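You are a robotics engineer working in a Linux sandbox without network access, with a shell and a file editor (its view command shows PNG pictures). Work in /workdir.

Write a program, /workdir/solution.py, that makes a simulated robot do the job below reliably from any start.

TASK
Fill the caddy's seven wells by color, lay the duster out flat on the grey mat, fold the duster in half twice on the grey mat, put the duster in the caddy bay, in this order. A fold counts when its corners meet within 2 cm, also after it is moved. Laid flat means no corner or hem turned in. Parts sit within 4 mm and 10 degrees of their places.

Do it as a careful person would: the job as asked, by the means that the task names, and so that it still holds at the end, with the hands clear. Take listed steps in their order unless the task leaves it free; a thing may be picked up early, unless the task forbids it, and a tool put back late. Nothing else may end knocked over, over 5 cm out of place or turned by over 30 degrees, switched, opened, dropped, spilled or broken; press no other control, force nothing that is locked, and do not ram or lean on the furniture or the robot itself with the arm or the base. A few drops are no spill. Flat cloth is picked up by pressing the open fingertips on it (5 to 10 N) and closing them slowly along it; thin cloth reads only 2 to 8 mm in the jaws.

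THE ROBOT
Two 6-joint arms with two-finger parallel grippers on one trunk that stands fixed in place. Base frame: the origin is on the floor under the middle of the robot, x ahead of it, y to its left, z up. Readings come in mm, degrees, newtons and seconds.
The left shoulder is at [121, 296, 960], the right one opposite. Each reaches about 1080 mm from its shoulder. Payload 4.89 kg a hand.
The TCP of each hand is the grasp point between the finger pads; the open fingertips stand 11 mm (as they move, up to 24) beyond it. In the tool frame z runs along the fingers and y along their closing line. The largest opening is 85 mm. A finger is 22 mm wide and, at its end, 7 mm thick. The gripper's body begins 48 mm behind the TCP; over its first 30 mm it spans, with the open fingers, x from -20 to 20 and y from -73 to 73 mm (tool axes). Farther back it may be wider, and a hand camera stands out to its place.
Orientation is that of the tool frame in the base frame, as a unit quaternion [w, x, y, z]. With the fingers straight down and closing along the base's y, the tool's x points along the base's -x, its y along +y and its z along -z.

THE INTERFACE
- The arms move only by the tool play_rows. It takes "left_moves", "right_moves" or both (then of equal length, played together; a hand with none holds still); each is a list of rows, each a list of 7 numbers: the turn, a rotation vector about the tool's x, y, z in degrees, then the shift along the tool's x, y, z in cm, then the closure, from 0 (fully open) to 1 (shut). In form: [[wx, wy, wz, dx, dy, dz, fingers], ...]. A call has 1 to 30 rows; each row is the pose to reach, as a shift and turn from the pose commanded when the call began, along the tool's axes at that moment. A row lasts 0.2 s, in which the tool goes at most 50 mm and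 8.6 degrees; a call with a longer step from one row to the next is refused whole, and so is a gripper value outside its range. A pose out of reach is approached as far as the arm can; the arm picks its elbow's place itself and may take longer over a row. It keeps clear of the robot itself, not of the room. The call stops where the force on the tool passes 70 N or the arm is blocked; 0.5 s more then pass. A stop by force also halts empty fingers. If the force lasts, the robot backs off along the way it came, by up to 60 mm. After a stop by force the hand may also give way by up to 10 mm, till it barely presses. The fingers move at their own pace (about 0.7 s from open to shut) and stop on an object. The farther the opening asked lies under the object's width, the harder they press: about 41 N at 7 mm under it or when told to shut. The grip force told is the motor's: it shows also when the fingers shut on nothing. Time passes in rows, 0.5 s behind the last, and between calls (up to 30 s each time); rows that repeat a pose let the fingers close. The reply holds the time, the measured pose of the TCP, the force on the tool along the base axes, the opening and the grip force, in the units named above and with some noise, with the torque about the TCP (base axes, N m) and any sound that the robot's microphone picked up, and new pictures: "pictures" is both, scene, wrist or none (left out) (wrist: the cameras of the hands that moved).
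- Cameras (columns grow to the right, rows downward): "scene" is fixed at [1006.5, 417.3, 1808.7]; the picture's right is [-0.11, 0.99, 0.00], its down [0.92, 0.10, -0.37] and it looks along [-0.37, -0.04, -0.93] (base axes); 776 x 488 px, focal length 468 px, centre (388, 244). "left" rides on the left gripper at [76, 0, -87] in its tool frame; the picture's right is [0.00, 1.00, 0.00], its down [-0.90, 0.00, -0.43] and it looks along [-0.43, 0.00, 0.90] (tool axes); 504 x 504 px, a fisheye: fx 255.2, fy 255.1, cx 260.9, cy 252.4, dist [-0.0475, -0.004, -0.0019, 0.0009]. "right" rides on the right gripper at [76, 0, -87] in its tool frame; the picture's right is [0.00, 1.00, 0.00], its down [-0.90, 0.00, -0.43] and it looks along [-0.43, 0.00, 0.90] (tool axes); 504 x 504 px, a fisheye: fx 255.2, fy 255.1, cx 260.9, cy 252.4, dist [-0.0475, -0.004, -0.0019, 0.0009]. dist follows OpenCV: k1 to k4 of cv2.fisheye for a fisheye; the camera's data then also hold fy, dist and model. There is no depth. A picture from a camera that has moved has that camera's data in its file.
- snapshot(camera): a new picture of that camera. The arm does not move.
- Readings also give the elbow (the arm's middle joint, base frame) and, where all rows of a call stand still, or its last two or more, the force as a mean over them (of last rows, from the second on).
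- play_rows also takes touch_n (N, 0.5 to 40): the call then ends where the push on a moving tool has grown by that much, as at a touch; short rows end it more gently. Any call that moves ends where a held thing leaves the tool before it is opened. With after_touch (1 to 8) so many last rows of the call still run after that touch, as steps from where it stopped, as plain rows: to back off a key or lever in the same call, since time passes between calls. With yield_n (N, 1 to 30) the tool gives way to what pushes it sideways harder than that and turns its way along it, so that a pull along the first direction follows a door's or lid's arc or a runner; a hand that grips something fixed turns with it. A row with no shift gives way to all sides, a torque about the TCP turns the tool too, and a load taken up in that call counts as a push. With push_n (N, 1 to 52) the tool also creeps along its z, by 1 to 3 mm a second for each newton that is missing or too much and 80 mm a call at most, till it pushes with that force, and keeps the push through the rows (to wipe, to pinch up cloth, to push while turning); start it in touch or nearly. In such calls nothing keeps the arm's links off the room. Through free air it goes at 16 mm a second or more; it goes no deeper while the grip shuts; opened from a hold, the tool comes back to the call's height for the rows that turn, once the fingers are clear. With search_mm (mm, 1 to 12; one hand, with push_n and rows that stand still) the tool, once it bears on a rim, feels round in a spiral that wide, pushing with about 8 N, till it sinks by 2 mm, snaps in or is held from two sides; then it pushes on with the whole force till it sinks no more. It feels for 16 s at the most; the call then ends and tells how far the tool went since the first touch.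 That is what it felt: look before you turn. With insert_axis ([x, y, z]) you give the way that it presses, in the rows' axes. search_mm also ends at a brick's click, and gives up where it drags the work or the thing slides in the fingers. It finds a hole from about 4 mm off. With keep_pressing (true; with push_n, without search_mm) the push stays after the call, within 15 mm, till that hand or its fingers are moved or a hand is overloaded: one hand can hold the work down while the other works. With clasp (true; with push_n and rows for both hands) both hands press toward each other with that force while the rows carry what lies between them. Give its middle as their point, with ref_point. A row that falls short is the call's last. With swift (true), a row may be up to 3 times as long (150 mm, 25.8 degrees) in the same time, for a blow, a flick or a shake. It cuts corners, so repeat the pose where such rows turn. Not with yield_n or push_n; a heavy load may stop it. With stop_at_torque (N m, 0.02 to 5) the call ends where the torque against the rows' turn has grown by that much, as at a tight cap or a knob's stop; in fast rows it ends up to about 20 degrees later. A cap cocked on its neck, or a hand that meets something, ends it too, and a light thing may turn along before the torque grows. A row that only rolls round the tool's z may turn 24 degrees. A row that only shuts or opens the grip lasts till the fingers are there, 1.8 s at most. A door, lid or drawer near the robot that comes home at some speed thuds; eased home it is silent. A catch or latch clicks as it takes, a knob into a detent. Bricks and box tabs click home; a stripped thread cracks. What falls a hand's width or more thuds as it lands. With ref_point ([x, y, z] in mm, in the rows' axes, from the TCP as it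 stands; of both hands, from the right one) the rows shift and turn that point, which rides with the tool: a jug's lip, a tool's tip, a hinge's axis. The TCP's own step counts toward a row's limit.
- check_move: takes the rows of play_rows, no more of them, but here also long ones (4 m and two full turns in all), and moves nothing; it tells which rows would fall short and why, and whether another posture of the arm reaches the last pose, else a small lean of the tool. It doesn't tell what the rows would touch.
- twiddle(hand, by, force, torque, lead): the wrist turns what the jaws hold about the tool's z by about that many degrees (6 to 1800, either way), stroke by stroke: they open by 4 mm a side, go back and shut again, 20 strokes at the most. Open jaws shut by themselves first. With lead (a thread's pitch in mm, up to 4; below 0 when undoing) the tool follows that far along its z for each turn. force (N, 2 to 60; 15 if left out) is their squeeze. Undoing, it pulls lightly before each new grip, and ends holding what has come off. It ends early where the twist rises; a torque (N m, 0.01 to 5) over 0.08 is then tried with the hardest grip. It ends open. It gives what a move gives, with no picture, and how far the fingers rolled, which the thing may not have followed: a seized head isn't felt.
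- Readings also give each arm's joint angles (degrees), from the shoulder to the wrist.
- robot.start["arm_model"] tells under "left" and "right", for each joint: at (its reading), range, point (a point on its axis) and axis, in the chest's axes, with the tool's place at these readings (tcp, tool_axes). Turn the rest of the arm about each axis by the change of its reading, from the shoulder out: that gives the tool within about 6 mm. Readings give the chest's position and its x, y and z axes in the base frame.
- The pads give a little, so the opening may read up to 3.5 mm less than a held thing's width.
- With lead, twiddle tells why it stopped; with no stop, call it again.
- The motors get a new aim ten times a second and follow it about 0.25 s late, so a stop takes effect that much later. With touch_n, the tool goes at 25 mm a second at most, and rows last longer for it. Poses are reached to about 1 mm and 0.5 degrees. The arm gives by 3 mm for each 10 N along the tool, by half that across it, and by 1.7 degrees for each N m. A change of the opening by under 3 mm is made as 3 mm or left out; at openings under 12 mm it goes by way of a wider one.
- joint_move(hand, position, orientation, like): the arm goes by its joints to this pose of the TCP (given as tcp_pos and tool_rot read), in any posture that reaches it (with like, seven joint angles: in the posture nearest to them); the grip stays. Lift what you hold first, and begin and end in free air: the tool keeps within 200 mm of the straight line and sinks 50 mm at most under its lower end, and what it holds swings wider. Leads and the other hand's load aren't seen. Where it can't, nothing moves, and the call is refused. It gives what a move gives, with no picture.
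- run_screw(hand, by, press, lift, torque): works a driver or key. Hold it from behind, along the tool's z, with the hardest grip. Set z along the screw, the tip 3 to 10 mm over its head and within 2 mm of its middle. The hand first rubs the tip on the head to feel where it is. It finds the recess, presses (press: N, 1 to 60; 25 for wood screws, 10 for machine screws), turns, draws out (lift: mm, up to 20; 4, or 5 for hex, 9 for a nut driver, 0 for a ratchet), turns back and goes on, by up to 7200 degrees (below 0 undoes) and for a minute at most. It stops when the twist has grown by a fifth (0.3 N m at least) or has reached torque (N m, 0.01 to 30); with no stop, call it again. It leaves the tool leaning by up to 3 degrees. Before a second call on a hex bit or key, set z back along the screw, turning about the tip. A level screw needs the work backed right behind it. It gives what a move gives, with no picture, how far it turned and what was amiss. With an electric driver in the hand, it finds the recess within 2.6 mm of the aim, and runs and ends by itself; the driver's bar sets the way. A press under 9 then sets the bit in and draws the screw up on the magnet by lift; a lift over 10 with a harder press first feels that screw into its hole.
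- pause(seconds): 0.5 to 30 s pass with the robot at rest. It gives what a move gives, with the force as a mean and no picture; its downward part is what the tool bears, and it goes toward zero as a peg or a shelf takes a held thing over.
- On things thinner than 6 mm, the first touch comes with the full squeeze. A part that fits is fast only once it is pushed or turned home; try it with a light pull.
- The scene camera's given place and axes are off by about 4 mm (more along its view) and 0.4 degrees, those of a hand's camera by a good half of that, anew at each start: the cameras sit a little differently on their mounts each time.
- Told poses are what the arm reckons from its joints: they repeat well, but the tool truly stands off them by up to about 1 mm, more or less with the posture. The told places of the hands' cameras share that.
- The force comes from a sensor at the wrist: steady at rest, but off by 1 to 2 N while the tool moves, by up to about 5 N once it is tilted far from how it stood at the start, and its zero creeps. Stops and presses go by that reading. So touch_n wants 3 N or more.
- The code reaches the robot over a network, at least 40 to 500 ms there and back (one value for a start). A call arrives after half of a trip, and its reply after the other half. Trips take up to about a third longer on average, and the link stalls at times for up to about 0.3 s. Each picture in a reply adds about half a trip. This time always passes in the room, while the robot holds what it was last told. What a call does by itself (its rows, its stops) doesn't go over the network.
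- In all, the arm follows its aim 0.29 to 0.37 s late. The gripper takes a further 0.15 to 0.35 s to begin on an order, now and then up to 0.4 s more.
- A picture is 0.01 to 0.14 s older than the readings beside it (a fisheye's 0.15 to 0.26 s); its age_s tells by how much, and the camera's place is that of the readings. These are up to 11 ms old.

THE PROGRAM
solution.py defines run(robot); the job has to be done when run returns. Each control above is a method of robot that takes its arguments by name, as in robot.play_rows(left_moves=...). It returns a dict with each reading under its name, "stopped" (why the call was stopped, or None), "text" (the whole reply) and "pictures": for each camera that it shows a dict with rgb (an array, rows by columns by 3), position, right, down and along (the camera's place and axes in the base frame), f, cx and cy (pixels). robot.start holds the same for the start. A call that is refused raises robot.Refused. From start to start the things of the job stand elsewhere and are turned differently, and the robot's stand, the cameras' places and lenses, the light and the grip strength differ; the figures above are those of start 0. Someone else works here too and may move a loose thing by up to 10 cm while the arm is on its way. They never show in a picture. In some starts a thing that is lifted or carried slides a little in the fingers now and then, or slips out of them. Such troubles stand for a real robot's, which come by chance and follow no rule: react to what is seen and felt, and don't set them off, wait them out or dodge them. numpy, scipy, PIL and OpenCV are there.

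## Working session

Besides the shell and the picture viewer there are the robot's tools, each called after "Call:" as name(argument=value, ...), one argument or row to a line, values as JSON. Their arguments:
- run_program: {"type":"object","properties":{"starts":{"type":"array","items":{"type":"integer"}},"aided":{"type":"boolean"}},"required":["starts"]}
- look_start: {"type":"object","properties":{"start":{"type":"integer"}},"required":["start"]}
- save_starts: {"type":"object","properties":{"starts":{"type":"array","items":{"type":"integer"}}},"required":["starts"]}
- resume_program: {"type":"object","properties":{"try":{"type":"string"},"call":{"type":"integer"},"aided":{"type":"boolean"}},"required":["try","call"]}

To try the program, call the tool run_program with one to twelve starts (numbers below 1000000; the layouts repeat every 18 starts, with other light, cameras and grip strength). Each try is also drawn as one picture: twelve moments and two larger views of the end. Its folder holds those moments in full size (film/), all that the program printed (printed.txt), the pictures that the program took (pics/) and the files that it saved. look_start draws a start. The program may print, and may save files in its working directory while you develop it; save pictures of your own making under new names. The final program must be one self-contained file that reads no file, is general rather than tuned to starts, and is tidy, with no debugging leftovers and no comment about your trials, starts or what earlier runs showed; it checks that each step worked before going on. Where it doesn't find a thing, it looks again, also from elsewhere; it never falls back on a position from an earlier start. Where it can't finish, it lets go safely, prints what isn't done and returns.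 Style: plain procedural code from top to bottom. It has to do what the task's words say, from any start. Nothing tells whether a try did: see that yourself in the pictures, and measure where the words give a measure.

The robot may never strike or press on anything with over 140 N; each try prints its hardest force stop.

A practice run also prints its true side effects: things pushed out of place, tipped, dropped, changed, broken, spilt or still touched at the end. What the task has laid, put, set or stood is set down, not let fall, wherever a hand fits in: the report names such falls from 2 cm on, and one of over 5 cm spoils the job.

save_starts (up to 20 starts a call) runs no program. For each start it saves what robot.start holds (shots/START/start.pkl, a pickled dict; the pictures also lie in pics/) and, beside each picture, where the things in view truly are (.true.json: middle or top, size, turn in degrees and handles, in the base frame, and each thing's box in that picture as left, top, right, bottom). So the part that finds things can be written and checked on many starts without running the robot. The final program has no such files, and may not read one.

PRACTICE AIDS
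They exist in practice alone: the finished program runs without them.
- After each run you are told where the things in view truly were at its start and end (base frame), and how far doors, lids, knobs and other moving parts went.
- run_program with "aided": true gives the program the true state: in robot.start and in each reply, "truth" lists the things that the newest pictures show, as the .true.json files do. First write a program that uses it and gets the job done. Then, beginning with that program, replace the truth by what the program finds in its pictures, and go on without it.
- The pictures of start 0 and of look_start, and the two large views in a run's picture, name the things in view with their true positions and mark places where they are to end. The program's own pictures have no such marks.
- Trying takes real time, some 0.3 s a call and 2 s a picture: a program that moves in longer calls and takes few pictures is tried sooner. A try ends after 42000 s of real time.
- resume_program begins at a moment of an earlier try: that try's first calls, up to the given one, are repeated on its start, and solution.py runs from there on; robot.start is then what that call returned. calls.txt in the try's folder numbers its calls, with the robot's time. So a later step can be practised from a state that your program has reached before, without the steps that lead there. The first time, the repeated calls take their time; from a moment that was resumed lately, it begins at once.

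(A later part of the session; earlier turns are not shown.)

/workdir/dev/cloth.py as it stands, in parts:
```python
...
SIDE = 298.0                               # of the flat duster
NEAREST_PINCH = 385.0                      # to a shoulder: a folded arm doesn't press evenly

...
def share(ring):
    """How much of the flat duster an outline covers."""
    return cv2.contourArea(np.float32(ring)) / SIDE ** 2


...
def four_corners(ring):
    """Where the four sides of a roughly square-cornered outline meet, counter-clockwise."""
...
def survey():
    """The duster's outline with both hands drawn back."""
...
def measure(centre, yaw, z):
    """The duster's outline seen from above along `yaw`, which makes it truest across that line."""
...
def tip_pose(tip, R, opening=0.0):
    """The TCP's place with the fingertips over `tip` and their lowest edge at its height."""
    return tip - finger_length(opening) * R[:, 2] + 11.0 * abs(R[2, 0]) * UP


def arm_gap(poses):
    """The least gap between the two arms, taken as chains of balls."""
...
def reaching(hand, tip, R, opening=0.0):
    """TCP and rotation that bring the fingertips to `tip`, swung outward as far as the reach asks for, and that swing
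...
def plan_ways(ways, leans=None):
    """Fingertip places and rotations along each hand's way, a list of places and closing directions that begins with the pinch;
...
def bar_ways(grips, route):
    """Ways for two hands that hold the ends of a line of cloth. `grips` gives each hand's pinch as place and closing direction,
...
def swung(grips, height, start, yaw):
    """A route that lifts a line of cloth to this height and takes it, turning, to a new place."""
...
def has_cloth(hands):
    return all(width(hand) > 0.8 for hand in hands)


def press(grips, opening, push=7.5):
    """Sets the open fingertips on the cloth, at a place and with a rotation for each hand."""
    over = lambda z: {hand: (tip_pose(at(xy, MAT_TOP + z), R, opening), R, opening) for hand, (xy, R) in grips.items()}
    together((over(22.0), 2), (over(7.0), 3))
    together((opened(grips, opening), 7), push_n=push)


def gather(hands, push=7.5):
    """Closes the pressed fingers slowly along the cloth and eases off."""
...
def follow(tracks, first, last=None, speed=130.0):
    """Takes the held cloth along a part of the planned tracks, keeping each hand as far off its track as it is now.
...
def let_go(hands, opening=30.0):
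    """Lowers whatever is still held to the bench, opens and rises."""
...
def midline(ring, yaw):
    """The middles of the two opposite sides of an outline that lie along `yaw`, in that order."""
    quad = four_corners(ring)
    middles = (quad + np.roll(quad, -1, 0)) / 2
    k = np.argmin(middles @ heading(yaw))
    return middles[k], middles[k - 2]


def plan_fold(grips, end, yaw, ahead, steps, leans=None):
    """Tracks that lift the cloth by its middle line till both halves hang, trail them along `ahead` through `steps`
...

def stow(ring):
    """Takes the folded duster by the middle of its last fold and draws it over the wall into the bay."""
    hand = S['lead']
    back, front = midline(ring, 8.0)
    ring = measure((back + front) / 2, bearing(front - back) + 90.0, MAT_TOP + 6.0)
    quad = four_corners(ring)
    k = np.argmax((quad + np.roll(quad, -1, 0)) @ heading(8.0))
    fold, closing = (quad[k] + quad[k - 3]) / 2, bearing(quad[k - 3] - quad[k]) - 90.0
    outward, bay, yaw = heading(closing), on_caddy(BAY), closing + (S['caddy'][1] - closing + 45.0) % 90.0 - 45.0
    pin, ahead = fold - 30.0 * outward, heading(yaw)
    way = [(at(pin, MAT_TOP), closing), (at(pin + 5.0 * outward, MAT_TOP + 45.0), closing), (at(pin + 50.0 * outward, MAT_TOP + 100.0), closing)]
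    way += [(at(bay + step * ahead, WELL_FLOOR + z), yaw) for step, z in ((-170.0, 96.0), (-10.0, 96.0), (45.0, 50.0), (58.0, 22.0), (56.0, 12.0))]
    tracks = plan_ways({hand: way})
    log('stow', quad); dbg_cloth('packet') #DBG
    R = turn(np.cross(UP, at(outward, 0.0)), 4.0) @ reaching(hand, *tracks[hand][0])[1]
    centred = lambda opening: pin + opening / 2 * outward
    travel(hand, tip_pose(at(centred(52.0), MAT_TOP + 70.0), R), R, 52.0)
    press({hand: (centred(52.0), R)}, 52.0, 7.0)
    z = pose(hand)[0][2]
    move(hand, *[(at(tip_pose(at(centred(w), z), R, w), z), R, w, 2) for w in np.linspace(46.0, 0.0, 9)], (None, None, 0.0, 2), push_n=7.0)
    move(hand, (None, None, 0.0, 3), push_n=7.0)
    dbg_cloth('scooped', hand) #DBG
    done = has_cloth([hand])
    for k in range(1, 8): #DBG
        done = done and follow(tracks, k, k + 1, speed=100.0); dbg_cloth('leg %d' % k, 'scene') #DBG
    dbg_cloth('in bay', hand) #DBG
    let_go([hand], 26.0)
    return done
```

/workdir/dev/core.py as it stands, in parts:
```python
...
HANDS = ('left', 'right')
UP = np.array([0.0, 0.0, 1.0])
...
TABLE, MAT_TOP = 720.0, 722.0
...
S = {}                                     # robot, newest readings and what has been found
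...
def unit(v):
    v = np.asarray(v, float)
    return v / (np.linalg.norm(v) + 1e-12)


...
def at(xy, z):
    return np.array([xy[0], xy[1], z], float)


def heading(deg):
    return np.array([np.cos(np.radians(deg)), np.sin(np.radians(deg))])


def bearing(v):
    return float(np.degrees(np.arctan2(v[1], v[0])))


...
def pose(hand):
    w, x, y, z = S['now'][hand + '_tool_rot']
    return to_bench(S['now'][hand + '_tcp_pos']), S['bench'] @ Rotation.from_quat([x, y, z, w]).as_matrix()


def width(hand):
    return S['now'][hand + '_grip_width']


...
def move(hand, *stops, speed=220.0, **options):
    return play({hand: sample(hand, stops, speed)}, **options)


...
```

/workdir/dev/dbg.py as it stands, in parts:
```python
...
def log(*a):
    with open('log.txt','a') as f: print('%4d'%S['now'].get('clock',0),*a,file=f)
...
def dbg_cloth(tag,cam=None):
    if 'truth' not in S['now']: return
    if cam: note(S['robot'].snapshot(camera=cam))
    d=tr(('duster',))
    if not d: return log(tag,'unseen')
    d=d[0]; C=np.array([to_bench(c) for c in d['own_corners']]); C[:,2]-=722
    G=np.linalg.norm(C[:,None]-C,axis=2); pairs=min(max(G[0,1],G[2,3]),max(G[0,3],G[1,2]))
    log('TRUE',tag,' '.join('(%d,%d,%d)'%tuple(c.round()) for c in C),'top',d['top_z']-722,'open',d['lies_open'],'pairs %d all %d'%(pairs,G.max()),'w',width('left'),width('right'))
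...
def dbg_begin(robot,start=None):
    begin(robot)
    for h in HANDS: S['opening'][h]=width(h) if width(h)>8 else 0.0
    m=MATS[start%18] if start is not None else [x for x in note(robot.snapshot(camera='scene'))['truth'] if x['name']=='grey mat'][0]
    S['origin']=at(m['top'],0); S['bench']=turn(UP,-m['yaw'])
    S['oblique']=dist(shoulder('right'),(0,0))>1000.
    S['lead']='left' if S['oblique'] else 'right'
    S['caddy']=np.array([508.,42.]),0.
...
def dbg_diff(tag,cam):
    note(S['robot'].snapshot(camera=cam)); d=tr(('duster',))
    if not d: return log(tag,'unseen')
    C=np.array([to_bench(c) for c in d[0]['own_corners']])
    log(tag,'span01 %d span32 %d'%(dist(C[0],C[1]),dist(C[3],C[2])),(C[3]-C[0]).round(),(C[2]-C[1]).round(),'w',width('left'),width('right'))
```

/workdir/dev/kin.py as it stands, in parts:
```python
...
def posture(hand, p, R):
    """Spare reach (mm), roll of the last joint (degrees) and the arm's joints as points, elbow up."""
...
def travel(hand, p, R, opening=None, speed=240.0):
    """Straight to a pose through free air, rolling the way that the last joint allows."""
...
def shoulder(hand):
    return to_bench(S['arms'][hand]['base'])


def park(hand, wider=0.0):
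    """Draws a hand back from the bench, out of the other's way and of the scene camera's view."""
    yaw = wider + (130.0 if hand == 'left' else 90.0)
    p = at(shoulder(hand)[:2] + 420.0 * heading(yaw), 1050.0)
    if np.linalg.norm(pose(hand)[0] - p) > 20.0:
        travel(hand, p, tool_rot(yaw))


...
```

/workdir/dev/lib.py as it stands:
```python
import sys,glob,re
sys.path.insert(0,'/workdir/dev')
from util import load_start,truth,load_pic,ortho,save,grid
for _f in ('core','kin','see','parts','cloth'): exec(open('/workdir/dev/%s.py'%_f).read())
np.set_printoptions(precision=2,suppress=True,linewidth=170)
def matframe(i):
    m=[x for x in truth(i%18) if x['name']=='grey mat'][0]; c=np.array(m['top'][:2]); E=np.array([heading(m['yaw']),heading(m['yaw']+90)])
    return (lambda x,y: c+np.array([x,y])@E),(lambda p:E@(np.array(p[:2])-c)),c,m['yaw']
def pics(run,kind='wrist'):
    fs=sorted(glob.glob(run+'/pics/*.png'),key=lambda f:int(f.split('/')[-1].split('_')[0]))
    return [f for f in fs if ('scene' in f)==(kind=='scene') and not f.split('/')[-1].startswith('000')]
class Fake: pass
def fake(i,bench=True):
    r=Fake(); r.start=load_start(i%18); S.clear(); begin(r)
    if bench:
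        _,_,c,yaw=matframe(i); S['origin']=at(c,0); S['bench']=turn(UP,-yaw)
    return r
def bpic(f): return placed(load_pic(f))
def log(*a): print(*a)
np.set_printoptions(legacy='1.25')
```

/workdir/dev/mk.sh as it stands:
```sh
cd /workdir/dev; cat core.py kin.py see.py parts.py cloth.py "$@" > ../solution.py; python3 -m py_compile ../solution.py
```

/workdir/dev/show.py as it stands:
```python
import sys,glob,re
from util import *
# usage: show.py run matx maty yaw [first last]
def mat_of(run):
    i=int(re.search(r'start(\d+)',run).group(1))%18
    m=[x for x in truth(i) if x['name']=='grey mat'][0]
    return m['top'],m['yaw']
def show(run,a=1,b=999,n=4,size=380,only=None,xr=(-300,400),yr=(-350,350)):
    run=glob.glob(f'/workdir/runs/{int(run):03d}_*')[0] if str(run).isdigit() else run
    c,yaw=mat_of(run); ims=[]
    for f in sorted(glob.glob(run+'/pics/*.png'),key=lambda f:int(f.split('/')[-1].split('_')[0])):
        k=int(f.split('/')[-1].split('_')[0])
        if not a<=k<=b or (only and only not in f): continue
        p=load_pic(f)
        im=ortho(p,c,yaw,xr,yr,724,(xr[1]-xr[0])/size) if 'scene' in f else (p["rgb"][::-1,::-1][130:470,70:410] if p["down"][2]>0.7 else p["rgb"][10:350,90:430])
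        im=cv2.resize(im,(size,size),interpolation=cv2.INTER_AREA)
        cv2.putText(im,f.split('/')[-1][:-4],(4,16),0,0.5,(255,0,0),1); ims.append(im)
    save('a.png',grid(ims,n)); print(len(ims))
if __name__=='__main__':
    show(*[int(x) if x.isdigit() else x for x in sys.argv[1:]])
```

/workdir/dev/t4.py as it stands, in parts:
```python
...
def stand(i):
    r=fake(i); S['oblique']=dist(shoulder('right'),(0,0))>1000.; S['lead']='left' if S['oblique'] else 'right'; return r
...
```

```bash
cd /workdir/dev; ls; grep -n -A32 "^def fold_once" old_cloth_1.txt old_cloth_2.txt | cut -c1-220; cat t4.py t8.py t9.py; for r in 069_start9 068_start5 076_start9; do echo $r; grep -n "plan_fold(" ../runs/$r/solution.py; cat ../runs/$r/log.txt | cut -c1-170 | head -20; done
```

```text
aid.py
cloth.py
core.py
dbg.py
e1.py
e2.py
e3.py
e4.py
e5.py
e6.py
e7.py
kin.py
last.py
lib.py
ls.sh
mk.sh
old
old_cloth_1.txt
old_cloth_2.txt
parts.py
pv.py
sc.py
see.py
show.py
t1.py
t2.py
t3.py
t3b.py
t3c.py
t4.py
t5.py
t6.py
t7.py
t8.py
t9.py
t_det.py
util.py
v.py
wr.py
old_cloth_1.txt:442:def fold_once(ring):
old_cloth_1.txt-443-    """Lifts the flat duster by the middles of two opposite hems and lays it down doubled."""
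old_cloth_1.txt-444-    a, b = midline(ring, -90.0 * S['oblique'])
old_cloth_1.txt-445-    ring = measure((a + b) / 2, bearing(b - a), MAT_TOP + 2.0)
old_cloth_1.txt-446-    if ring is None or share(ring) < 0.9:
old_cloth_1.txt-447-        return False
old_cloth_1.txt-448-    a, b = midline(ring, bearing(b - a))
old_cloth_1.txt-449-    log('fold 1', a, b); dbg_cloth('flat') #DBG
old_cloth_1.txt-450-    along = unit(b - a)
old_cloth_1.txt-451-    grips = {'left': (a + 25.0 * along, bearing(along) + 90.0), 'right': (b - 25.0 * along, bearing(along) + 90.0)}
old_cloth_1.txt-452-    end, ahead = (np.array([22.0, -178.0]), -82.0) if S['oblique'] else (np.array([-20.0, 0.0]), 98.0)
old_cloth_1.txt-453-    tracks = plan_fold(grips, end, 8.0, ahead)
old_cloth_1.txt-454-    if not tracks:
old_cloth_1.txt-455-        return False
old_cloth_1.txt-456-    grips = {hand: (grips[hand][0], reaching(hand, *tracks[hand][0])[1]) for hand in HANDS}
old_cloth_1.txt-457-    for hand, (xy, R) in grips.items():
old_cloth_1.txt-458-        travel(hand, tip_pose(at(xy, MAT_TOP + 70.0), R), R, 43.0)
old_cloth_1.txt-459-    press(grips, 43.0)
old_cloth_1.txt-460-    done = gather(HANDS) and follow(tracks, 1)
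old_cloth_1.txt-461-    let_go(HANDS)
old_cloth_1.txt-462-    return done
old_cloth_1.txt-463-
old_cloth_1.txt-464-
old_cloth_1.txt-465-def fold_again(ring):
old_cloth_1.txt-466-    """Lifts the doubled duster by its middle line and lays it down in four. The top layer is first slid back a little,
old_cloth_1.txt-467-    so that the fingers at the loose hems can take the bottom one."""
old_cloth_1.txt-468-    far, near = midline(ring, -82.0)
old_cloth_1.txt-469-    ring = measure((far + near) / 2, bearing(near - far), MAT_TOP + 4.0)
old_cloth_1.txt-470-    if ring is None or share(ring) < 0.4:
old_cloth_1.txt-471-        return False
old_cloth_1.txt-472-    far, near = midline(ring, bearing(near - far))
old_cloth_1.txt-473-    log('fold 2', far, near); dbg_cloth('doubled') #DBG
old_cloth_1.txt-474-    (loose, hem), (other, crease) = (('left', far), ('right', near))[::1 if S['oblique'] else -1]
--
old_cloth_2.txt:442:def fold_once(ring):
old_cloth_2.txt-443-    """Lifts the flat duster by the middles of two opposite hems and lays it down doubled, the lower half a little longer."""
old_cloth_2.txt-444-    a, b = midline(ring, -90.0 * S['oblique'])
old_cloth_2.txt-445-    ring = measure((a + b) / 2, bearing(b - a), MAT_TOP + 2.0)
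old_cloth_2.txt-446-    if ring is None or share(ring) < 0.9:
old_cloth_2.txt-447-        return False
old_cloth_2.txt-448-    a, b = midline(ring, bearing(b - a))
old_cloth_2.txt-449-    log('fold 1', a, b); dbg_cloth('flat') #DBG
old_cloth_2.txt-450-    along = unit(b - a)
old_cloth_2.txt-451-    grips = {'left': (a + 25.0 * along, bearing(along) + 90.0), 'right': (b - 25.0 * along, bearing(along) + 90.0)}
old_cloth_2.txt-452-    if S['oblique']:
old_cloth_2.txt-453-        tracks = plan_fold(grips, np.array([40.0, -116.0]), 0.0, 125.0, [(215.0, 118.0), (140.0, 92.0)])
old_cloth_2.txt-454-    else:
old_cloth_2.txt-455-        tracks = plan_fold(grips, np.array([0.0, -116.0]), 0.0, 90.0, [(180.0, 118.0), (120.0, 92.0)])
old_cloth_2.txt-456-    if not tracks:
old_cloth_2.txt-457-        return False
old_cloth_2.txt-458-    grips = {hand: (grips[hand][0], reaching(hand, *tracks[hand][0])[1]) for hand in HANDS}
old_cloth_2.txt-459-    for hand, (xy, R) in grips.items():
old_cloth_2.txt-460-        travel(hand, tip_pose(at(xy, MAT_TOP + 70.0), R), R, 43.0)
old_cloth_2.txt-461-    press(grips, 43.0)
old_cloth_2.txt-462-    done = gather(HANDS) and follow(tracks, 1)
old_cloth_2.txt-463-    let_go(HANDS)
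old_cloth_2.txt-464-    return done
old_cloth_2.txt-465-
old_cloth_2.txt-466-
old_cloth_2.txt-467-def fold_again(ring):
old_cloth_2.txt-468-    """Lifts the doubled duster by its middle line and lays it down in four. The fingers at the loose hems lean,
old_cloth_2.txt-469-    so that they bear on the strip by which the lower half is longer."""
old_cloth_2.txt-470-    hem, crease = midline(ring, 90.0)
old_cloth_2.txt-471-    ring = measure((hem + crease) / 2, bearing(crease - hem), MAT_TOP + 4.0)
old_cloth_2.txt-472-    if ring is None or share(ring) < 0.4:
old_cloth_2.txt-473-        return False
old_cloth_2.txt-474-    hem, crease = midline(ring, bearing(crease - hem))
from lib import *
def stand(i):
    r=fake(i); S['oblique']=dist(shoulder('right'),(0,0))>1000.; S['lead']='left' if S['oblique'] else 'right'; return r
def rep(tag,T):
    if not T: return print(tag,None)
    print(tag,{h:[(int(np.degrees(np.arccos(-R[2,2]))),int(posture(h,p,R)[1])) for p,R in t] for h,t in T.items()},[int(min(999,arm_gap(dict(zip(T,P))))) for P in zip(*T.values())])
if __name__=='__main__':
  for i in range(18):
    r=stand(i); ring=duster_outline(placed(r.start['pictures']['scene']))
    d=[x for x in truth(i) if x['name']=='duster'][0]; c3=to_bench(d['own_corners'][3])
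    C=sorted(likely_corners(ring),key=lambda c:c[0]+ring[c[1]][0]/40)
    print(i,int(shoulder('right')[0]),round(share(ring),2),c3[:2].round(),[(round(c[0],1),ring[c[1]].round()) for c in C[:3]])
  for i in (0,1,8):
    stand(i); ring=duster_outline(bpic(pics('/workdir/runs/008_start%d'%i,'scene')[-1])); ring=ring+[100,80]
    C=likely_corners(ring); print(i,round(share(ring),2),[(round(c[0],1),ring[c[1]].round()) for c in C])
    for a,b in zip(C,C[1:]+C[:1]): rep(' ',plan_lay(ring,a,b)[0])
from t4 import *
V={}
def rep(T):
    if not T: return print(None)
    P={h:[reaching(h,*s) for s in t] for h,t in T.items()}
    for h in P: print('  ',h,[(s,int(posture(h,p,R)[1])) for p,R,s in P[h]])
    print('   gap',[int(arm_gap({'left':x[:2],'right':y[:2]})) for x,y in zip(P['left'],P['right'])])
for i in (5,9,1):
    stand(i); print(i)
    g={'left':(np.array([-2.,85]),8.),'right':(np.array([31.,-161]),8.)} if i==5 else {'left':(np.array([-124.,-50]),90.),'right':(np.array([124.,-50]),90.)}
    rep(plan_fold(g, np.array([40.0 * S['oblique'], -228.0]), 0.0, -90.0, [(230.0, 122.0), (130.0, 92.0)]))
    crease=np.array([40.*S['oblique'],-245.]); along=heading(90)
    far, near = sorted(HANDS, key=lambda hand: hand != S['lead'])
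    grips = {near: (crease + 20 * along, 0.), far: (crease + 124 * along, 0.)}
    for lean in (6.,12.,18.,24.):
        T=plan_fold(grips, np.array([130.0, -110.0]), 90.0 if far == 'right' else -90.0, 0.0, [(260.0, 125.0), (150.0, 93.0)], {near: 18.0, far: -lean})
        if T: break
    print(lean); rep(T)
from t4 import *
V={}
for i in (9,1,5):
  stand(i)
  for yaw in (0,45,90,135):   # direction from left hand to right hand is yaw-? 
    out=[]
    for sep in (70,85,100):
      for lean in (14,22,30):
        c=np.array([0.,-50.]); d=heading(yaw-90*S['oblique']-45*0)
        if yaw==135: d=heading(-45-90*S['oblique'])
        ways={'left':[(at(c-sep/2*d,MAT_TOP),bearing(d)-90),(at(c-sep/2*d,MAT_TOP+160),bearing(d)-90)],'right':[(at(c+sep/2*d,MAT_TOP),bearing(d)-90),(at(c+sep/2*d,MAT_TOP+160),bearing(d)-90)]}
        T=plan_ways(ways,{'left':lean,'right':-lean})
        out.append('%d/%d:%s'%(sep,lean,'-' if not T else int(min(arm_gap({h:reaching(h,*T[h][k])[:2] for h in T}) for k in (0,1)))))
    print(i,int(bearing(d)),' '.join(out))
069_start9
 169 TRUE survey (-144,89,13) (146,89,10) (151,-203,6) (-140,-203,5) top 13.0 open 0.99 pairs 291 all 415 w 60.0 59.6
 179 fold 1 [-140.72  -54.57] [154.51 -59.36]
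 179 TRUE flat (-144,89,13) (146,89,10) (151,-203,6) (-140,-203,5) top 13.0 open 0.99 pairs 291 all 415 w 60.0 0.0
 198   gathered [(7.3, 2.0), (7.7, 2.0)] 
 212 True
 220 TRUE survey (-151,-146,1) (140,-101,1) (141,-101,14) (-145,-145,7) top 14.0 open 0.51 pairs 13 all 295 w 29.6 30.0
 220 0.504640347379835 [[-147.32 -146.18]
 [ 150.23 -104.86]
 [ 127.09   43.44]
 [-169.04    1.41]]
068_start5
 223 TRUE survey (172,-166,7) (-107,-201,13) (-148,90,8) (145,127,5) top 14.0 open 0.98 pairs 293 all 413 w 0.0 0.0
 237 fold 1 [ -4.96 109.31] [  34.86 -185.76]
 237 TRUE flat (172,-166,7) (-107,-201,13) (-148,90,8) (145,127,5) top 14.0 open 0.98 pairs 293 all 413 w 0.0 0.0
 264   gathered [(7.5, 4.3), (6.7, 3.2)] 
 281 True
 289 TRUE survey (158,-40,12) (159,-30,1) (-135,-70,5) (-134,-67,6) top 14.0 open 0.51 pairs 14 all 296 w 29.6 29.6
 289 0.49566462164569774 [[-126.33 -209.25]
 [ 170.77 -166.98]
 [ 146.34  -20.82]
 [-147.48  -63.06]]
076_start9
1231:def plan_fold(grips, end, yaw, ahead, drop, leans=None):
1255:    tracks = plan_fold(grips, np.array([2.5 * yaw, -178.0]), yaw, yaw - 90.0, 138.0)
1280:    tracks = plan_fold(grips, np.array([150.0 if S['oblique'] else 100.0, ahead * 1.2 - 102.0]), ahead - np.copysign(90.0, ahead), ahead, 125.0, {far: V.get('ln', 8.0), near: -V.get('lo', 22.0)})
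 169 TRUE survey (-144,89,13) (146,89,10) (151,-203,6) (-140,-203,5) top 13.0 open 0.99 pairs 291 all 415 w 60.0 59.6
 179 fold 1 [-140.78  -54.73] [154.8  -59.21]
 179 TRUE flat (-144,89,13) (146,89,10) (151,-203,6) (-140,-203,5) top 13.0 open 0.99 pairs 291 all 415 w 60.0 0.0
 179   plan 0.0 0.0
 203   gathered [(7.5, 6.0), (7.9, 2.0)] 
 218 True
 226 TRUE survey (-154,-28,7) (134,-71,14) (141,-70,1) (-151,-37,1) top 15.0 open 0.51 pairs 14 all 298 w 30.0 30.0
 234 fold 2 [ -6.24 -48.85] [ -25.04 -197.97]
 234 TRUE doubled (-154,-28,7) (134,-71,14) (141,-70,1) (-151,-37,1) top 15.0 open 0.51 pairs 14 all 298 w 30.0 0.0
 234   plan 0.0 0.0
 245   hem -2.999999999999979 [8.0, 22.0]
 250 TRUE pressed (-154,-28,6) (134,-71,14) (141,-70,1) (-151,-37,1) top 14.0 open 0.51 pairs 14 all 298 w 44.0 44.0
 260   gathered [(7.6, 4.0), (8.3, 2.0)] 
 262 TRUE gathered (-136,-30,9) (116,-67,12) (138,-78,1) (-151,-43,1) top 23.0 open 0.48 pairs 26 all 291 w 2.0 2.0
 266 TRUE hanging (-156,33,28) (-109,13,38) (-124,-56,1) (-140,-41,1) top 177.0 open 0.09 pairs 52 all 98 w 2.0 2.0
 271 TRUE down (-4,-14,9) (10,-17,1) (-57,-70,1) (-49,-53,1) top 30.0 open 0.28 pairs 18 all 85 w 2.4 2.0
 281 True
 289 TRUE survey (-4,-15,10) (10,-17,1) (-57,-70,1) (-50,-53,1) top 26.0 open 0.3 pairs 18 all 85 w 30.0 30.0
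 289 0.28702438363184707 [[101.0, -190.0], [143.0, -53.0], [-25.0, -3.0], [-60.0, -171.0]]
```

```bash
cd /workdir/runs; for r in 092_start9 093_start9 094_start9; do echo $r; cut -c1-190 $r/log.txt; done; cat ../dev/v.py ../dev/ls.sh; ls | tail -40 | tr '\n' ' '
```

```text
092_start9
 220 TRUE survey (-151,-146,1) (140,-101,1) (141,-101,14) (-145,-145,7) top 14.0 open 0.51 pairs 13 all 295 w 29.6 30.0
 236 [  -3.19 -123.52] [-25.08  25.25]
 242 173.7995764367433
 249 start span01 294 span32 289 [6. 1. 6.] [ 1. -0. 13.] w 85.2 80.0
 259 slid span01 288 span32 277 [ 8. 11.  7.] [-3. 11. 11.] w 85.2 80.0
 266 pressed span01 288 span32 277 [ 8. 11.  7.] [-3. 11. 11.] w 85.2 50.4
 270   gathered [(7.2, 1.6)] 
 272 gathered span01 257 span32 251 [ 6. 11.  8.] [-1. 11. 11.] w 85.2 1.6
 278 released span01 252 span32 256 [-1. 14.  7.] [ 3. 12. 11.] w 85.2 50.4
 289 back span01 252 span32 272 [-7.  4.  5.] [12.  9. 12.] w 85.2 85.2
 302 TRUE survey (-129,-152,1) (120,-110,1) (132,-101,13) (-136,-148,6) top 25.0 open 0.48 pairs 19 all 272 w 85.2 85.2
093_start9
 303 TRUE survey (-129,-152,1) (120,-110,1) (132,-101,13) (-136,-148,6) top 25.0 open 0.48 pairs 19 all 272 w 85.2 85.2
 318 [  -1.19 -123.42] [-24.94  23.27]
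 318   plan 0.0 0.0
 318 20 -12
 333 near span01 221 span32 213 [ 5. -0.  6.] [ -2. -10.   7.] w 3.6 60.4
 335 arched span01 203 span32 197 [ 3. -0.  5.] [-1. -9.  8.] w 3.6 60.4
 343 far span01 205 span32 207 [1. 5. 6.] [ 3.  4. 12.] w 3.6 3.6
 348 TRUE hanging (-167,-179,43) (-169,-172,47) (-151,-179,50) (-187,-171,48) top 195.0 open 0.05 pairs 22 all 36 w 3.6 3.6
 350 TRUE touch (-162,-180,3) (-164,-173,7) (-144,-179,10) (-183,-171,8) top 155.0 open 0.06 pairs 23 all 39 w 3.6 3.6
 352 TRUE trailing (-122,-181,8) (-110,-172,11) (-103,-183,1) (-123,-175,15) top 124.0 open 0.14 pairs 16 all 25 w 3.6 3.6
 355 TRUE down (-18,-180,7) (-14,-173,5) (-8,-182,1) (-16,-175,13) top 42.0 open 0.22 pairs 11 all 16 w 3.6 3.6
 369 TRUE survey (-18,-179,7) (-14,-173,6) (-8,-182,1) (-15,-174,14) top 18.0 open 0.27 pairs 11 all 16 w 30.4 30.0
094_start9
 369 TRUE survey (-18,-179,7) (-14,-173,6) (-8,-182,1) (-15,-174,14) top 18.0 open 0.27 pairs 11 all 16 w 30.4 30.0
 385 stow [[ 129.11 -181.25]
 [ 135.54  -35.45]
 [ -15.16  -25.04]
 [ -19.26 -180.49]]
 385 TRUE packet (-18,-179,7) (-14,-173,6) (-8,-182,1) (-15,-174,14) top 18.0 open 0.27 pairs 11 all 16 w 30.4 0.0
 398 TRUE scooped (-24,-179,6) (-17,-172,5) (-8,-182,1) (-21,-175,12) top 26.0 open 0.24 pairs 14 all 18 w 30.4 3.6
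 400 TRUE leg 1 (-17,-180,8) (-12,-174,6) (-7,-182,1) (-14,-176,14) top 59.0 open 0.23 pairs 10 all 15 w 30.4 3.6
 402 TRUE leg 2 (72,-183,7) (76,-176,5) (83,-185,1) (74,-180,8) top 115.0 open 0.15 pairs 12 all 12 w 30.4 3.6
 406 TRUE leg 3 (274,-189,5) (278,-182,3) (286,-189,-1) (277,-186,6) top 114.0 open 0.14 pairs 11 all 13 w 30.4 3.6
 409 TRUE leg 4 (435,-190,11) (437,-184,9) (441,-189,5) (436,-186,12) top 114.0 open 0.14 pairs 7 all 9 w 30.4 3.6
 411 TRUE leg 5 (439,-190,11) (442,-184,10) (445,-189,5) (441,-185,16) top 69.0 open 0.21 pairs 7 all 12 w 30.4 3.6
 413 TRUE leg 6 (440,-190,11) (442,-184,10) (445,-189,5) (442,-185,17) top 42.0 open 0.23 pairs 8 all 12 w 30.4 3.6
 414 TRUE leg 7 (440,-190,11) (442,-184,10) (445,-189,5) (441,-185,17) top 35.0 open 0.24 pairs 7 all 13 w 30.4 3.6
 414 TRUE in bay (440,-190,11) (442,-184,10) (445,-189,5) (441,-185,17) top 35.0 open 0.24 pairs 7 all 13 w 30.4 3.6
 420 True
 423 TRUE survey (440,-190,11) (442,-184,10) (445,-189,5) (442,-185,17) top 17.0 open 0.26 pairs 8 all 12 w 30.4 25.6
import sys,os
from show import *
# v.py RUN[:start] [first last cols size] : scene pics as plan, wrist pics raw
a=sys.argv[1].split(':'); run=glob.glob('/workdir/runs/%03d_*%s'%(int(a[0]),(a+[''])[1]))[0]
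x=[int(v) for v in sys.argv[2:6]]; x+= [1,999,4,330][len(x):]
show(run,*x,only=(sys.argv[6:]+[None])[0],xr=(-240,280) if not os.environ.get("B") else (100,620),yr=(-280,240))
print(''.join(l[:170].rstrip('\n')+'\n' for l in open(run+'/log.txt').readlines()[-45:]))
# ls.sh RUN pattern-to-drop starts...
r=$1; d=$2; shift; shift
for s in "$@"; do echo == $s; sed 's/array//g; s/out of reach, approached as far as the arm can//; s/  */ /g' /workdir/runs/${r}_start$s/log.txt | grep -v "$d" | cut -c1-140; done
064_start10 064_start2 064_start5 064_start9 065_start10 065_start13 065_start2 065_start9 066_start10 066_start13 066_start5 066_start9 067_start9 068_start5 069_start9 070_start9 071_start5 072_start9 073_start5 074_start9 075_start9 076_start9 077_start9 078_start9 079_start9 080_start9 081_start9 082_start9 083_start9 084_start9 085_start9 086_start9 087_start9 088_start9 089_start9 090_start9 091_start9 092_start9 093_start9 094_start9 
```

```bash
cd /workdir/dev; cat lib.py; cp cloth.py old_cloth_3.txt; cat > t10.py <<'E'
from t4 import *
import time
V={}
def rep(T):
    if not T: return print('  none')
    P={h:[reaching(h,*s) for s in t] for h,t in T.items()}
    for h in P: print('    ',h,[(int(np.degrees(np.arccos(-R[2,2]))),int(posture(h,p,R)[1])) for p,R,s in P[h]])
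    print('     gap',[int(arm_gap({'left':x[:2],'right':y[:2]})) for x,y in zip(P['left'],P['right'])])
def plan(grips,end,yaw,ahead,steps,leans=None):
    onward=heading(ahead)
    route = swung(grips, 165.0, end - (steps[0][0] + 5.0) * onward, yaw)
    route += [(end - back * onward, z, *route[-1][2:]) for back, z in (*steps, (20.0, 22.0), (0.0, 12.0))]
    return plan_ways(bar_ways(grips, route), leans)
for i in (5,9,6,1):
    stand(i); print('==',i,shoulder('left')[:2],shoulder('right')[:2])
    g={'left':(np.array([-2.,85]),8.),'right':(np.array([31.,-161]),8.)} if i==5 else {'left':(np.array([-124.,-50]),90.),'right':(np.array([124.,-50]),90.)}
    print(' fold1',[(yaw,run,bool(plan(g,np.array([2.5*yaw,-178.]),yaw,yaw-90,[(run,122.),(130.,92.)]))) for yaw in (-8,0,8) for run in (200.,230.)])
    far, near = sorted(HANDS, key=lambda hand: hand != S['lead'])
    for yaw in (-8,0,8):
        along=heading(yaw+90); crease=np.array([2.5*yaw,-178.])-17*along
        grips = {near: (crease + 27 * along, yaw), far: (crease + 129 * along, yaw)}
        out=[]
        for ex,run in ((100,260),(150,260),(150,220)):
          for ahead in (-10,0,10):
            ok=[l for l in ((8,-8),(14,-8),(20,-4),(20,-12),(26,-8),(26,-14),(14,-18),(24,-22),(30,-14)) if plan(grips,np.array([ex,-112.+ahead]),ahead+(90 if far=='right' else -90),ahead,[(run,125.),(150.,93.)],{near:l[0],far:l[1]})]
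            out.append('%d/%d/%d:%s'%(ex,run,ahead,ok[0] if ok else '-'))
        print(' ',yaw,' '.join(out).replace(', ',','))
E
time python3 t10.py
```

```text
import sys,glob,re
sys.path.insert(0,'/workdir/dev')
from util import load_start,truth,load_pic,ortho,save,grid
for _f in ('core','kin','see','parts','cloth'): exec(open('/workdir/dev/%s.py'%_f).read())
np.set_printoptions(precision=2,suppress=True,linewidth=170)
def matframe(i):
    m=[x for x in truth(i%18) if x['name']=='grey mat'][0]; c=np.array(m['top'][:2]); E=np.array([heading(m['yaw']),heading(m['yaw']+90)])
    return (lambda x,y: c+np.array([x,y])@E),(lambda p:E@(np.array(p[:2])-c)),c,m['yaw']
def pics(run,kind='wrist'):
    fs=sorted(glob.glob(run+'/pics/*.png'),key=lambda f:int(f.split('/')[-1].split('_')[0]))
    return [f for f in fs if ('scene' in f)==(kind=='scene') and not f.split('/')[-1].startswith('000')]
class Fake: pass
def fake(i,bench=True):
    r=Fake(); r.start=load_start(i%18); S.clear(); begin(r)
    if bench:
        _,_,c,yaw=matframe(i); S['origin']=at(c,0); S['bench']=turn(UP,-yaw)
    return r
def bpic(f): return placed(load_pic(f))
def log(*a): print(*a)
np.set_printoptions(legacy='1.25')
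== 5 [-279.24 -458.84] [  314.73 -1052.81]
 fold1 [(-8, 200.0, True), (-8, 230.0, False), (0, 200.0, False), (0, 230.0, False), (8, 200.0, False), (8, 230.0, False)]
  -8 100/260/-10:- 100/260/0:- 100/260/10:- 150/260/-10:- 150/260/0:- 150/260/10:- 150/220/-10:(20,-12) 150/220/0:(20,-12) 150/220/10:(20,-12)
  0 100/260/-10:- 100/260/0:- 100/260/10:- 150/260/-10:- 150/260/0:- 150/260/10:- 150/220/-10:(20,-12) 150/220/0:(20,-12) 150/220/10:(14,-8)
  8 100/260/-10:- 100/260/0:- 100/260/10:- 150/260/-10:- 150/260/0:- 150/260/10:- 150/220/-10:(20,-12) 150/220/0:(20,-12) 150/220/10:(14,-8)
== 9 [-545. -738.] [ 295. -738.]
 fold1 [(-8, 200.0, True), (-8, 230.0, True), (0, 200.0, True), (0, 230.0, True), (8, 200.0, True), (8, 230.0, True)]
  -8 100/260/-10:(20,-4) 100/260/0:(20,-12) 100/260/10:(20,-12) 150/260/-10:(20,-12) 150/260/0:(20,-12) 150/260/10:(20,-12) 150/220/-10:(20,-12) 150/220/0:(20,-12) 150/220/10:(20,-12)
  0 100/260/-10:(20,-12) 100/260/0:(20,-12) 100/260/10:(20,-12) 150/260/-10:(20,-12) 150/260/0:(20,-12) 150/260/10:(20,-12) 150/220/-10:(20,-12) 150/220/0:(20,-12) 150/220/10:(20,-12)
  8 100/260/-10:(20,-12) 100/260/0:(20,-12) 100/260/10:(20,-12) 150/260/-10:(20,-12) 150/260/0:(20,-12) 150/260/10:(20,-12) 150/220/-10:(20,-12) 150/220/0:(20,-12) 150/220/10:(20,-12)
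== 6 [-444.9 -737.9] [ 395.1 -737.9]
 fold1 [(-8, 200.0, True), (-8, 230.0, True), (0, 200.0, True), (0, 230.0, True), (8, 200.0, True), (8, 230.0, True)]
  -8 100/260/-10:(14,-8) 100/260/0:(26,-8) 100/260/10:(26,-8) 150/260/-10:(14,-8) 150/260/0:(26,-8) 150/260/10:(20,-12) 150/220/-10:(14,-8) 150/220/0:(20,-12) 150/220/10:(20,-12)
  0 100/260/-10:(14,-8) 100/260/0:(26,-8) 100/260/10:(26,-8) 150/260/-10:(14,-8) 150/260/0:(26,-8) 150/260/10:(20,-12) 150/220/-10:(14,-8) 150/220/0:(20,-12) 150/220/10:(20,-12)
  8 100/260/-10:(26,-14) 100/260/0:(26,-8) 100/260/10:(26,-8) 150/260/-10:(26,-8) 150/260/0:(26,-8) 150/260/10:(20,-12) 150/220/-10:(20,-12) 150/220/0:(20,-12) 150/220/10:(20,-12)
== 1 [-395. -738.] [ 445. -738.]
 fold1 [(-8, 200.0, True), (-8, 230.0, True), (0, 200.0, True), (0, 230.0, True), (8, 200.0, True), (8, 230.0, True)]
  -8 100/260/-10:(14,-8) 100/260/0:(14,-8) 100/260/10:(26,-14) 150/260/-10:(14,-8) 150/260/0:(26,-8) 150/260/10:(26,-8) 150/220/-10:(14,-8) 150/220/0:(26,-8) 150/220/10:(20,-12)
  0 100/260/-10:(14,-8) 100/260/0:(14,-8) 100/260/10:(26,-14) 150/260/-10:(14,-8) 150/260/0:(26,-8) 150/260/10:(26,-8) 150/220/-10:(14,-8) 150/220/0:(26,-8) 150/220/10:(20,-12)
  8 100/260/-10:(20,-4) 100/260/0:(20,-4) 100/260/10:(26,-14) 150/260/-10:(20,-4) 150/260/0:(26,-8) 150/260/10:(26,-8) 150/220/-10:(20,-4) 150/220/0:(26,-8) 150/220/10:(20,-12)
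real	0m31.764s
user	0m31.485s
sys	0m0.116s
```

```bash
cd /workdir/dev; grep -n -A16 "^def plan_fold" old_cloth_1.txt | cut -c1-200; grep -n -A14 "^def plan_fold" ../runs/068_start5/solution.py | cut -c1-200;  cat > t11.py <<'E'
exec(open('t10.py').read().split('for i in (5')[0])
stand(5)
g={'left':(np.array([-2.,85]),8.),'right':(np.array([31.,-161]),8.)}
for yaw in (-16,-8,0,8):
  for ex in (-20,10,35):
    print(yaw,ex,[(ey,run,bool(plan(g,np.array([ex,ey]),yaw,yaw-90,[(run,122.),(120.,90.)]))) for ey in (-170.,-180.) for run in (170.,185.,200.)])
rep(plan(g,np.array([-20,-178.]),-8,-98,[(200,122.),(130.,92.)]))
E
python3 t11.py
```

```text
428:def plan_fold(grips, end, yaw, ahead, leans=None):
429-    """Tracks that lift the cloth by its middle line till both halves hang, trail them along `ahead`, and lay that line down
430-    along `yaw` at about `end`."""
431-    for aside, askew in sorted(itertools.product((0.0, -15.0, 15.0), (0.0, 5.0, -5.0, 10.0, -10.0)), key=lambda o: abs(o[0]) / 3 + abs(o[1])):
432-        onward, goal = heading(ahead + askew), end + aside * heading(yaw)
433-        route = swung(grips, 168.0, goal - 250.0 * onward, yaw + askew)
434-        route += [(goal - back * onward, z, *route[-1][2:]) for back, z in ((235.0, 142.0), (165.0, 118.0), (20.0, 22.0), (0.0, 12.0))]
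435-        tracks = plan_ways(bar_ways(grips, route), leans)
436-        if tracks:
437-            log('  plan', aside, askew) #DBG
438-            return tracks
439-    return None
440-
441-
442-def fold_once(ring):
443-    """Lifts the flat duster by the middles of two opposite hems and lays it down doubled."""
444-    a, b = midline(ring, -90.0 * S['oblique'])
-16 -20 [(-170.0, 170.0, True), (-170.0, 185.0, True), (-170.0, 200.0, True), (-180.0, 170.0, True), (-180.0, 185.0, True), (-180.0, 200.0, True)]
-16 10 [(-170.0, 170.0, True), (-170.0, 185.0, True), (-170.0, 200.0, True), (-180.0, 170.0, True), (-180.0, 185.0, True), (-180.0, 200.0, True)]
-16 35 [(-170.0, 170.0, True), (-170.0, 185.0, True), (-170.0, 200.0, True), (-180.0, 170.0, True), (-180.0, 185.0, True), (-180.0, 200.0, True)]
-8 -20 [(-170.0, 170.0, True), (-170.0, 185.0, True), (-170.0, 200.0, True), (-180.0, 170.0, True), (-180.0, 185.0, True), (-180.0, 200.0, True)]
-8 10 [(-170.0, 170.0, True), (-170.0, 185.0, True), (-170.0, 200.0, True), (-180.0, 170.0, True), (-180.0, 185.0, True), (-180.0, 200.0, True)]
-8 35 [(-170.0, 170.0, True), (-170.0, 185.0, True), (-170.0, 200.0, True), (-180.0, 170.0, True), (-180.0, 185.0, True), (-180.0, 200.0, True)]
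0 -20 [(-170.0, 170.0, True), (-170.0, 185.0, False), (-170.0, 200.0, False), (-180.0, 170.0, True), (-180.0, 185.0, True), (-180.0, 200.0, False)]
0 10 [(-170.0, 170.0, True), (-170.0, 185.0, True), (-170.0, 200.0, False), (-180.0, 170.0, True), (-180.0, 185.0, True), (-180.0, 200.0, True)]
0 35 [(-170.0, 170.0, True), (-170.0, 185.0, True), (-170.0, 200.0, False), (-180.0, 170.0, True), (-180.0, 185.0, True), (-180.0, 200.0, True)]
8 -20 [(-170.0, 170.0, False), (-170.0, 185.0, False), (-170.0, 200.0, False), (-180.0, 170.0, False), (-180.0, 185.0, False), (-180.0, 200.0, False)]
8 10 [(-170.0, 170.0, False), (-170.0, 185.0, False), (-170.0, 200.0, False), (-180.0, 170.0, True), (-180.0, 185.0, False), (-180.0, 200.0, False)]
8 35 [(-170.0, 170.0, False), (-170.0, 185.0, False), (-170.0, 200.0, False), (-180.0, 170.0, True), (-180.0, 185.0, False), (-180.0, 200.0, False)]
     left [(0, 22), (0, 21), (0, 36), (0, 52), (0, 68), (0, 85), (0, 85), (0, 84), (0, 82), (0, 82)]
     right [(6, -1), (6, -1), (15, 19), (21, 40), (30, 60), (48, 78), (45, 78), (24, 78), (0, 77), (0, 76)]
     gap [86, 86, 127, 134, 138, 140, 139, 117, 93, 93]
```

```bash
cd /workdir/dev; python3 - <<'E'
s=open('cloth.py').read()
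i=s.index('def plan_fold('); j=s.index('def stow(')
new='''def plan_fold(grips, end, yaw, ahead, leans=(None,)):
    """Tracks that lift the cloth by its middle line till both halves hang, trail them along `ahead`,
    and lay that line down along `yaw` at about `end`."""
    for askew, lean in itertools.product((0.0, -6.0, 6.0, -12.0, 12.0), leans):
        onward = heading(ahead + askew)
        route = swung(grips, 165.0, end - 215.0 * onward, yaw + askew)
        route += [(end - back * onward, z, *route[-1][2:]) for back, z in ((210.0, 124.0), (105.0, 93.0), (20.0, 22.0), (0.0, 12.0))]
        tracks = plan_ways(bar_ways(grips, route), lean)
        if tracks:
            log('  plan', askew, lean) #DBG
            return tracks
    return None


def measured_midline(ring, yaw, z):
    """The midline along `yaw` after a close look; None if the duster is no longer what it was."""
    a, b = midline(ring, yaw)
    close = measure((a + b) / 2, bearing(b - a), z)
    return midline(close, bearing(b - a)) if close is not None and abs(share(close) - share(ring)) < 0.08 else None


def fold_once(ring):
    """Lifts the flat duster by the middles of two opposite hems and lays it down doubled, its crease toward the robot."""
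    line = measured_midline(ring, -90.0 * S['oblique'], MAT_TOP + 2.0)
    if line is None:
        return
    log('fold 1', *line); dbg_cloth('flat') #DBG
    along = unit(line[1] - line[0])
    grips = {hand: (end + inside * along, bearing(along) + 90.0) for hand, end, inside in zip(HANDS, line, (25.0, -25.0))}
    tracks = plan_fold(grips, np.array([0.0, -176.0]), -8.0, -98.0)
    if tracks:
        grips = {hand: (grips[hand][0], reaching(hand, *tracks[hand][0])[1]) for hand in HANDS}
        for hand, (xy, R) in grips.items():
            travel(hand, tip_pose(at(xy, MAT_TOP + 70.0), R), R, 43.0)
        press(grips, 43.0)
        if gather(HANDS):
            follow(tracks, 1)
        let_go(HANDS)


def slide_top(hand, xy, shift, R):
    """Slides the upper half of the doubled duster over the lower one."""
    travel(hand, tip_pose(at(xy, MAT_TOP + 55.0), R, 85.0), R, 85.0)
    press({hand: (xy, R)}, 85.0, 5.0)
    move(hand, (pose(hand)[0] + at(shift, 0.0), None, None, 7), (None, None, None, 2), push_n=5.0)
    move(hand, (pose(hand)[0] + 8.0 * UP, None, None, 2), (pose(hand)[0] + 55.0 * UP,))


def raise_ruck(crease, hem):
    """Makes both halves of the doubled duster stand in one ruck along its midline. Fingertips gather only the layer
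    that they bear on, so the upper half is slid back while they gather the lower one."""
    outward = unit(hem - crease)
    spots = crease + 42.0 * outward, hem - 3.0 * outward
    for hand in sorted(HANDS, key=lambda h: h != S['lead']):
        tracks = plan_ways({hand: [(at(xy, MAT_TOP), bearing(outward) + 90.0) for xy in (spots[0], spots[0] - 24.0 * outward, spots[1])]})
        if tracks:
            break
    else:
        return
    R, _, Q = (reaching(hand, *stop)[1] for stop in tracks[hand])
    slide_top(hand, spots[0], -V.get('slide', 23.0) * outward, R)
    dbg_diff('slid', hand) #DBG
    travel(hand, tip_pose(at(spots[1], MAT_TOP + 55.0), Q, 50.0), Q, 50.0)
    press({hand: (spots[1], Q)}, 50.0)
    gather([hand])
    move(hand, (pose(hand)[0] + 25.0 * UP,), (pose(hand)[0] + 4.0 * UP,), speed=60.0)
    move(hand, (None, None, 50.0, 3), (None, None, None, 2), (pose(hand)[0] + 55.0 * UP,))
    dbg_diff('rucked', hand) #DBG
    slide_top(hand, spots[0] + 3.0 * outward, V.get('slide', 23.0) * outward, R)
    dbg_diff('back', hand) #DBG
    park(hand)


def fold_again(ring):
    """Takes the doubled duster by a ruck along its midline, hangs it from there and lays it down in four."""
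    line = measured_midline(ring, 82.0, MAT_TOP + 4.0)
    if line is None:
        return
    log('ruck', *line) #DBG
    raise_ruck(*line)
    line = measured_midline(ring, 82.0, MAT_TOP + 4.0)
    if line is None:
        return
    log('fold 2', *line) #DBG
    far, near = sorted(HANDS, key=lambda hand: hand != S['lead'])
    outward = unit(line[1] - line[0])
    grips = {hand: (line[1] - inside * outward, bearing(outward) - 90.0) for hand, inside in ((far, 20.0), (near, 122.0))}
    leans = [{near: a, far: -b} for a, b in ((14.0, 8.0), (20.0, 12.0), (26.0, 14.0))]
    tracks = plan_fold(grips, np.array([140.0, -112.0]), 90.0 if far == 'right' else -90.0, 0.0, leans)
    if not tracks:
        return
    rotation = {hand: reaching(hand, *tracks[hand][0])[1] for hand in HANDS}
    over = lambda hand, z, opening: (tip_pose(at(grips[hand][0], MAT_TOP + z), rotation[hand], opening), rotation[hand], opening)
    travel(near, *over(near, 80.0, 60.0))
    travel(far, *over(far, 70.0, 58.0))
    for hand in (far, near):
        move(hand, *[over(hand, 4.5, opening) for opening in (58.0, 38.0, 19.0, 0.0)], (None, None, None, 1), speed=80.0)
        dbg_diff('taken', hand) #DBG
        if width(hand) < FOUR_LAYERS:
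            break
        if hand == far:
            move(hand, over(hand, 45.0, 0.0), over(hand, 14.0, 0.0), speed=80.0)
    else:
        if follow(tracks, 1, 6):
            dbg_cloth('hanging', near) #DBG
            follow(tracks, 6)
    let_go(HANDS)


'''
s=s[:i]+new+s[j:]
s=s.replace("NEAREST_PINCH = 385.0 ","FOUR_LAYERS = 3.0                          # the least that they read in the jaws\nNEAREST_PINCH = 385.0 ")
s=s.replace('''    done = has_cloth([hand])
    for k in range(1, 8): #DBG
        done = done and follow(tracks, k, k + 1, speed=100.0); dbg_cloth('leg %d' % k, 'scene') #DBG
''','''    done = has_cloth([hand]) and follow(tracks, 1, speed=100.0)
''')
open('cloth.py','w').write(s)
E
cat > e2.py <<'E'


def run(robot):
    dbg_begin(robot)
    try:
        fold_once(survey())
        ring=survey(); log(share(ring),four_corners(ring).round().tolist())
        fold_again(ring)
        ring=survey(); log(share(ring),four_corners(ring).round().tolist())
        if share(ring)<0.32: stow(ring); survey()
    except Trouble as e: log(e)
E
sh mk.sh dbg.py e2.py
```

```text
(no output)
```

Call:
resume_program(
  try="066_start5",
  call=76,
  aided=true,
)

```text
start 5: the program ran to its end; ended at 466 s after 87 calls; force stops 0; side effects: none; picture: runs/095_start5/film.png
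truly, at the start (base frame, mm): paint pot middle [936.0, 420.0, 746.0], turned 73.0 degrees; paint pot middle [863.0, 346.0, 746.0], turned -86.0 degrees; paint pot middle [847.0, 468.0, 746.0], turned -79.0 degrees; wax stick middle [1041.0, 483.0, 745.0], turned 9.0 degrees; wax stick middle [928.0, 497.0, 745.0], turned 20.0 degrees; wax stick middle [898.0, 585.0, 745.0], turned -138.0 degrees; wax stick middle [793.0, 375.0, 745.0], turned -44.0 degrees; duster middle [707.0, 240.0, 736.0], its own corners [[630.0, 251.0, 721.0], [630.0, 160.0, 721.0], [795.0, 315.0, 721.0], [693.0, 367.0, 722.0]], 36% lying open; grey mat top [582.0, 547.0, 722.0], turned -45.0 degrees; caddy bay top [862.0, 108.0, 726.0], turned -45.0 degrees; work shorts middle [310.0, 776.0, 746.0], its own corners (two of the hem, then the upper outer ends) [[384.0, 811.0, 721.0], [265.0, 680.0, 721.0], [314.0, 787.0, 741.0], [342.0, 773.0, 748.0]], the middle of its top edge [389.0, 799.0, 744.0], 21% lying open; touch-up caddy middle [906.0, 152.0, 738.0], turned -45.0 degrees
truly, at the end (base frame, mm): paint pot middle [936.0, 420.0, 746.0], turned 73.0 degrees; paint pot middle [863.0, 346.0, 746.0], turned -86.0 degrees; paint pot middle [847.0, 468.0, 746.0], turned -79.0 degrees; wax stick middle [1041.0, 483.0, 745.0], turned 9.0 degrees; wax stick middle [928.0, 497.0, 745.0], turned 20.0 degrees; wax stick middle [898.0, 585.0, 745.0], turned -138.0 degrees; wax stick middle [793.0, 375.0, 745.0], turned -44.0 degrees; duster middle [869.0, 110.0, 729.0], its own corners [[884.0, 204.0, 727.0], [872.0, 209.0, 733.0], [871.0, 209.0, 733.0], [869.0, 207.0, 736.0]], 26% lying open; grey mat top [582.0, 547.0, 722.0], turned -45.0 degrees; caddy bay top [862.0, 108.0, 726.0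], turned -45.0 degrees; folded work shorts middle [71.0, 1007.0, 744.0], turned -44.0 degrees; folded work shorts middle [63.0, 1006.0, 728.0], turned -46.0 degrees; work shorts middle [310.0, 776.0, 746.0], its own corners (two of the hem, then the upper outer ends) [[384.0, 811.0, 721.0], [265.0, 680.0, 721.0], [314.0, 787.0, 741.0], [342.0, 773.0, 748.0]], the middle of its top edge [389.0, 799.0, 744.0], 21% lying open
```

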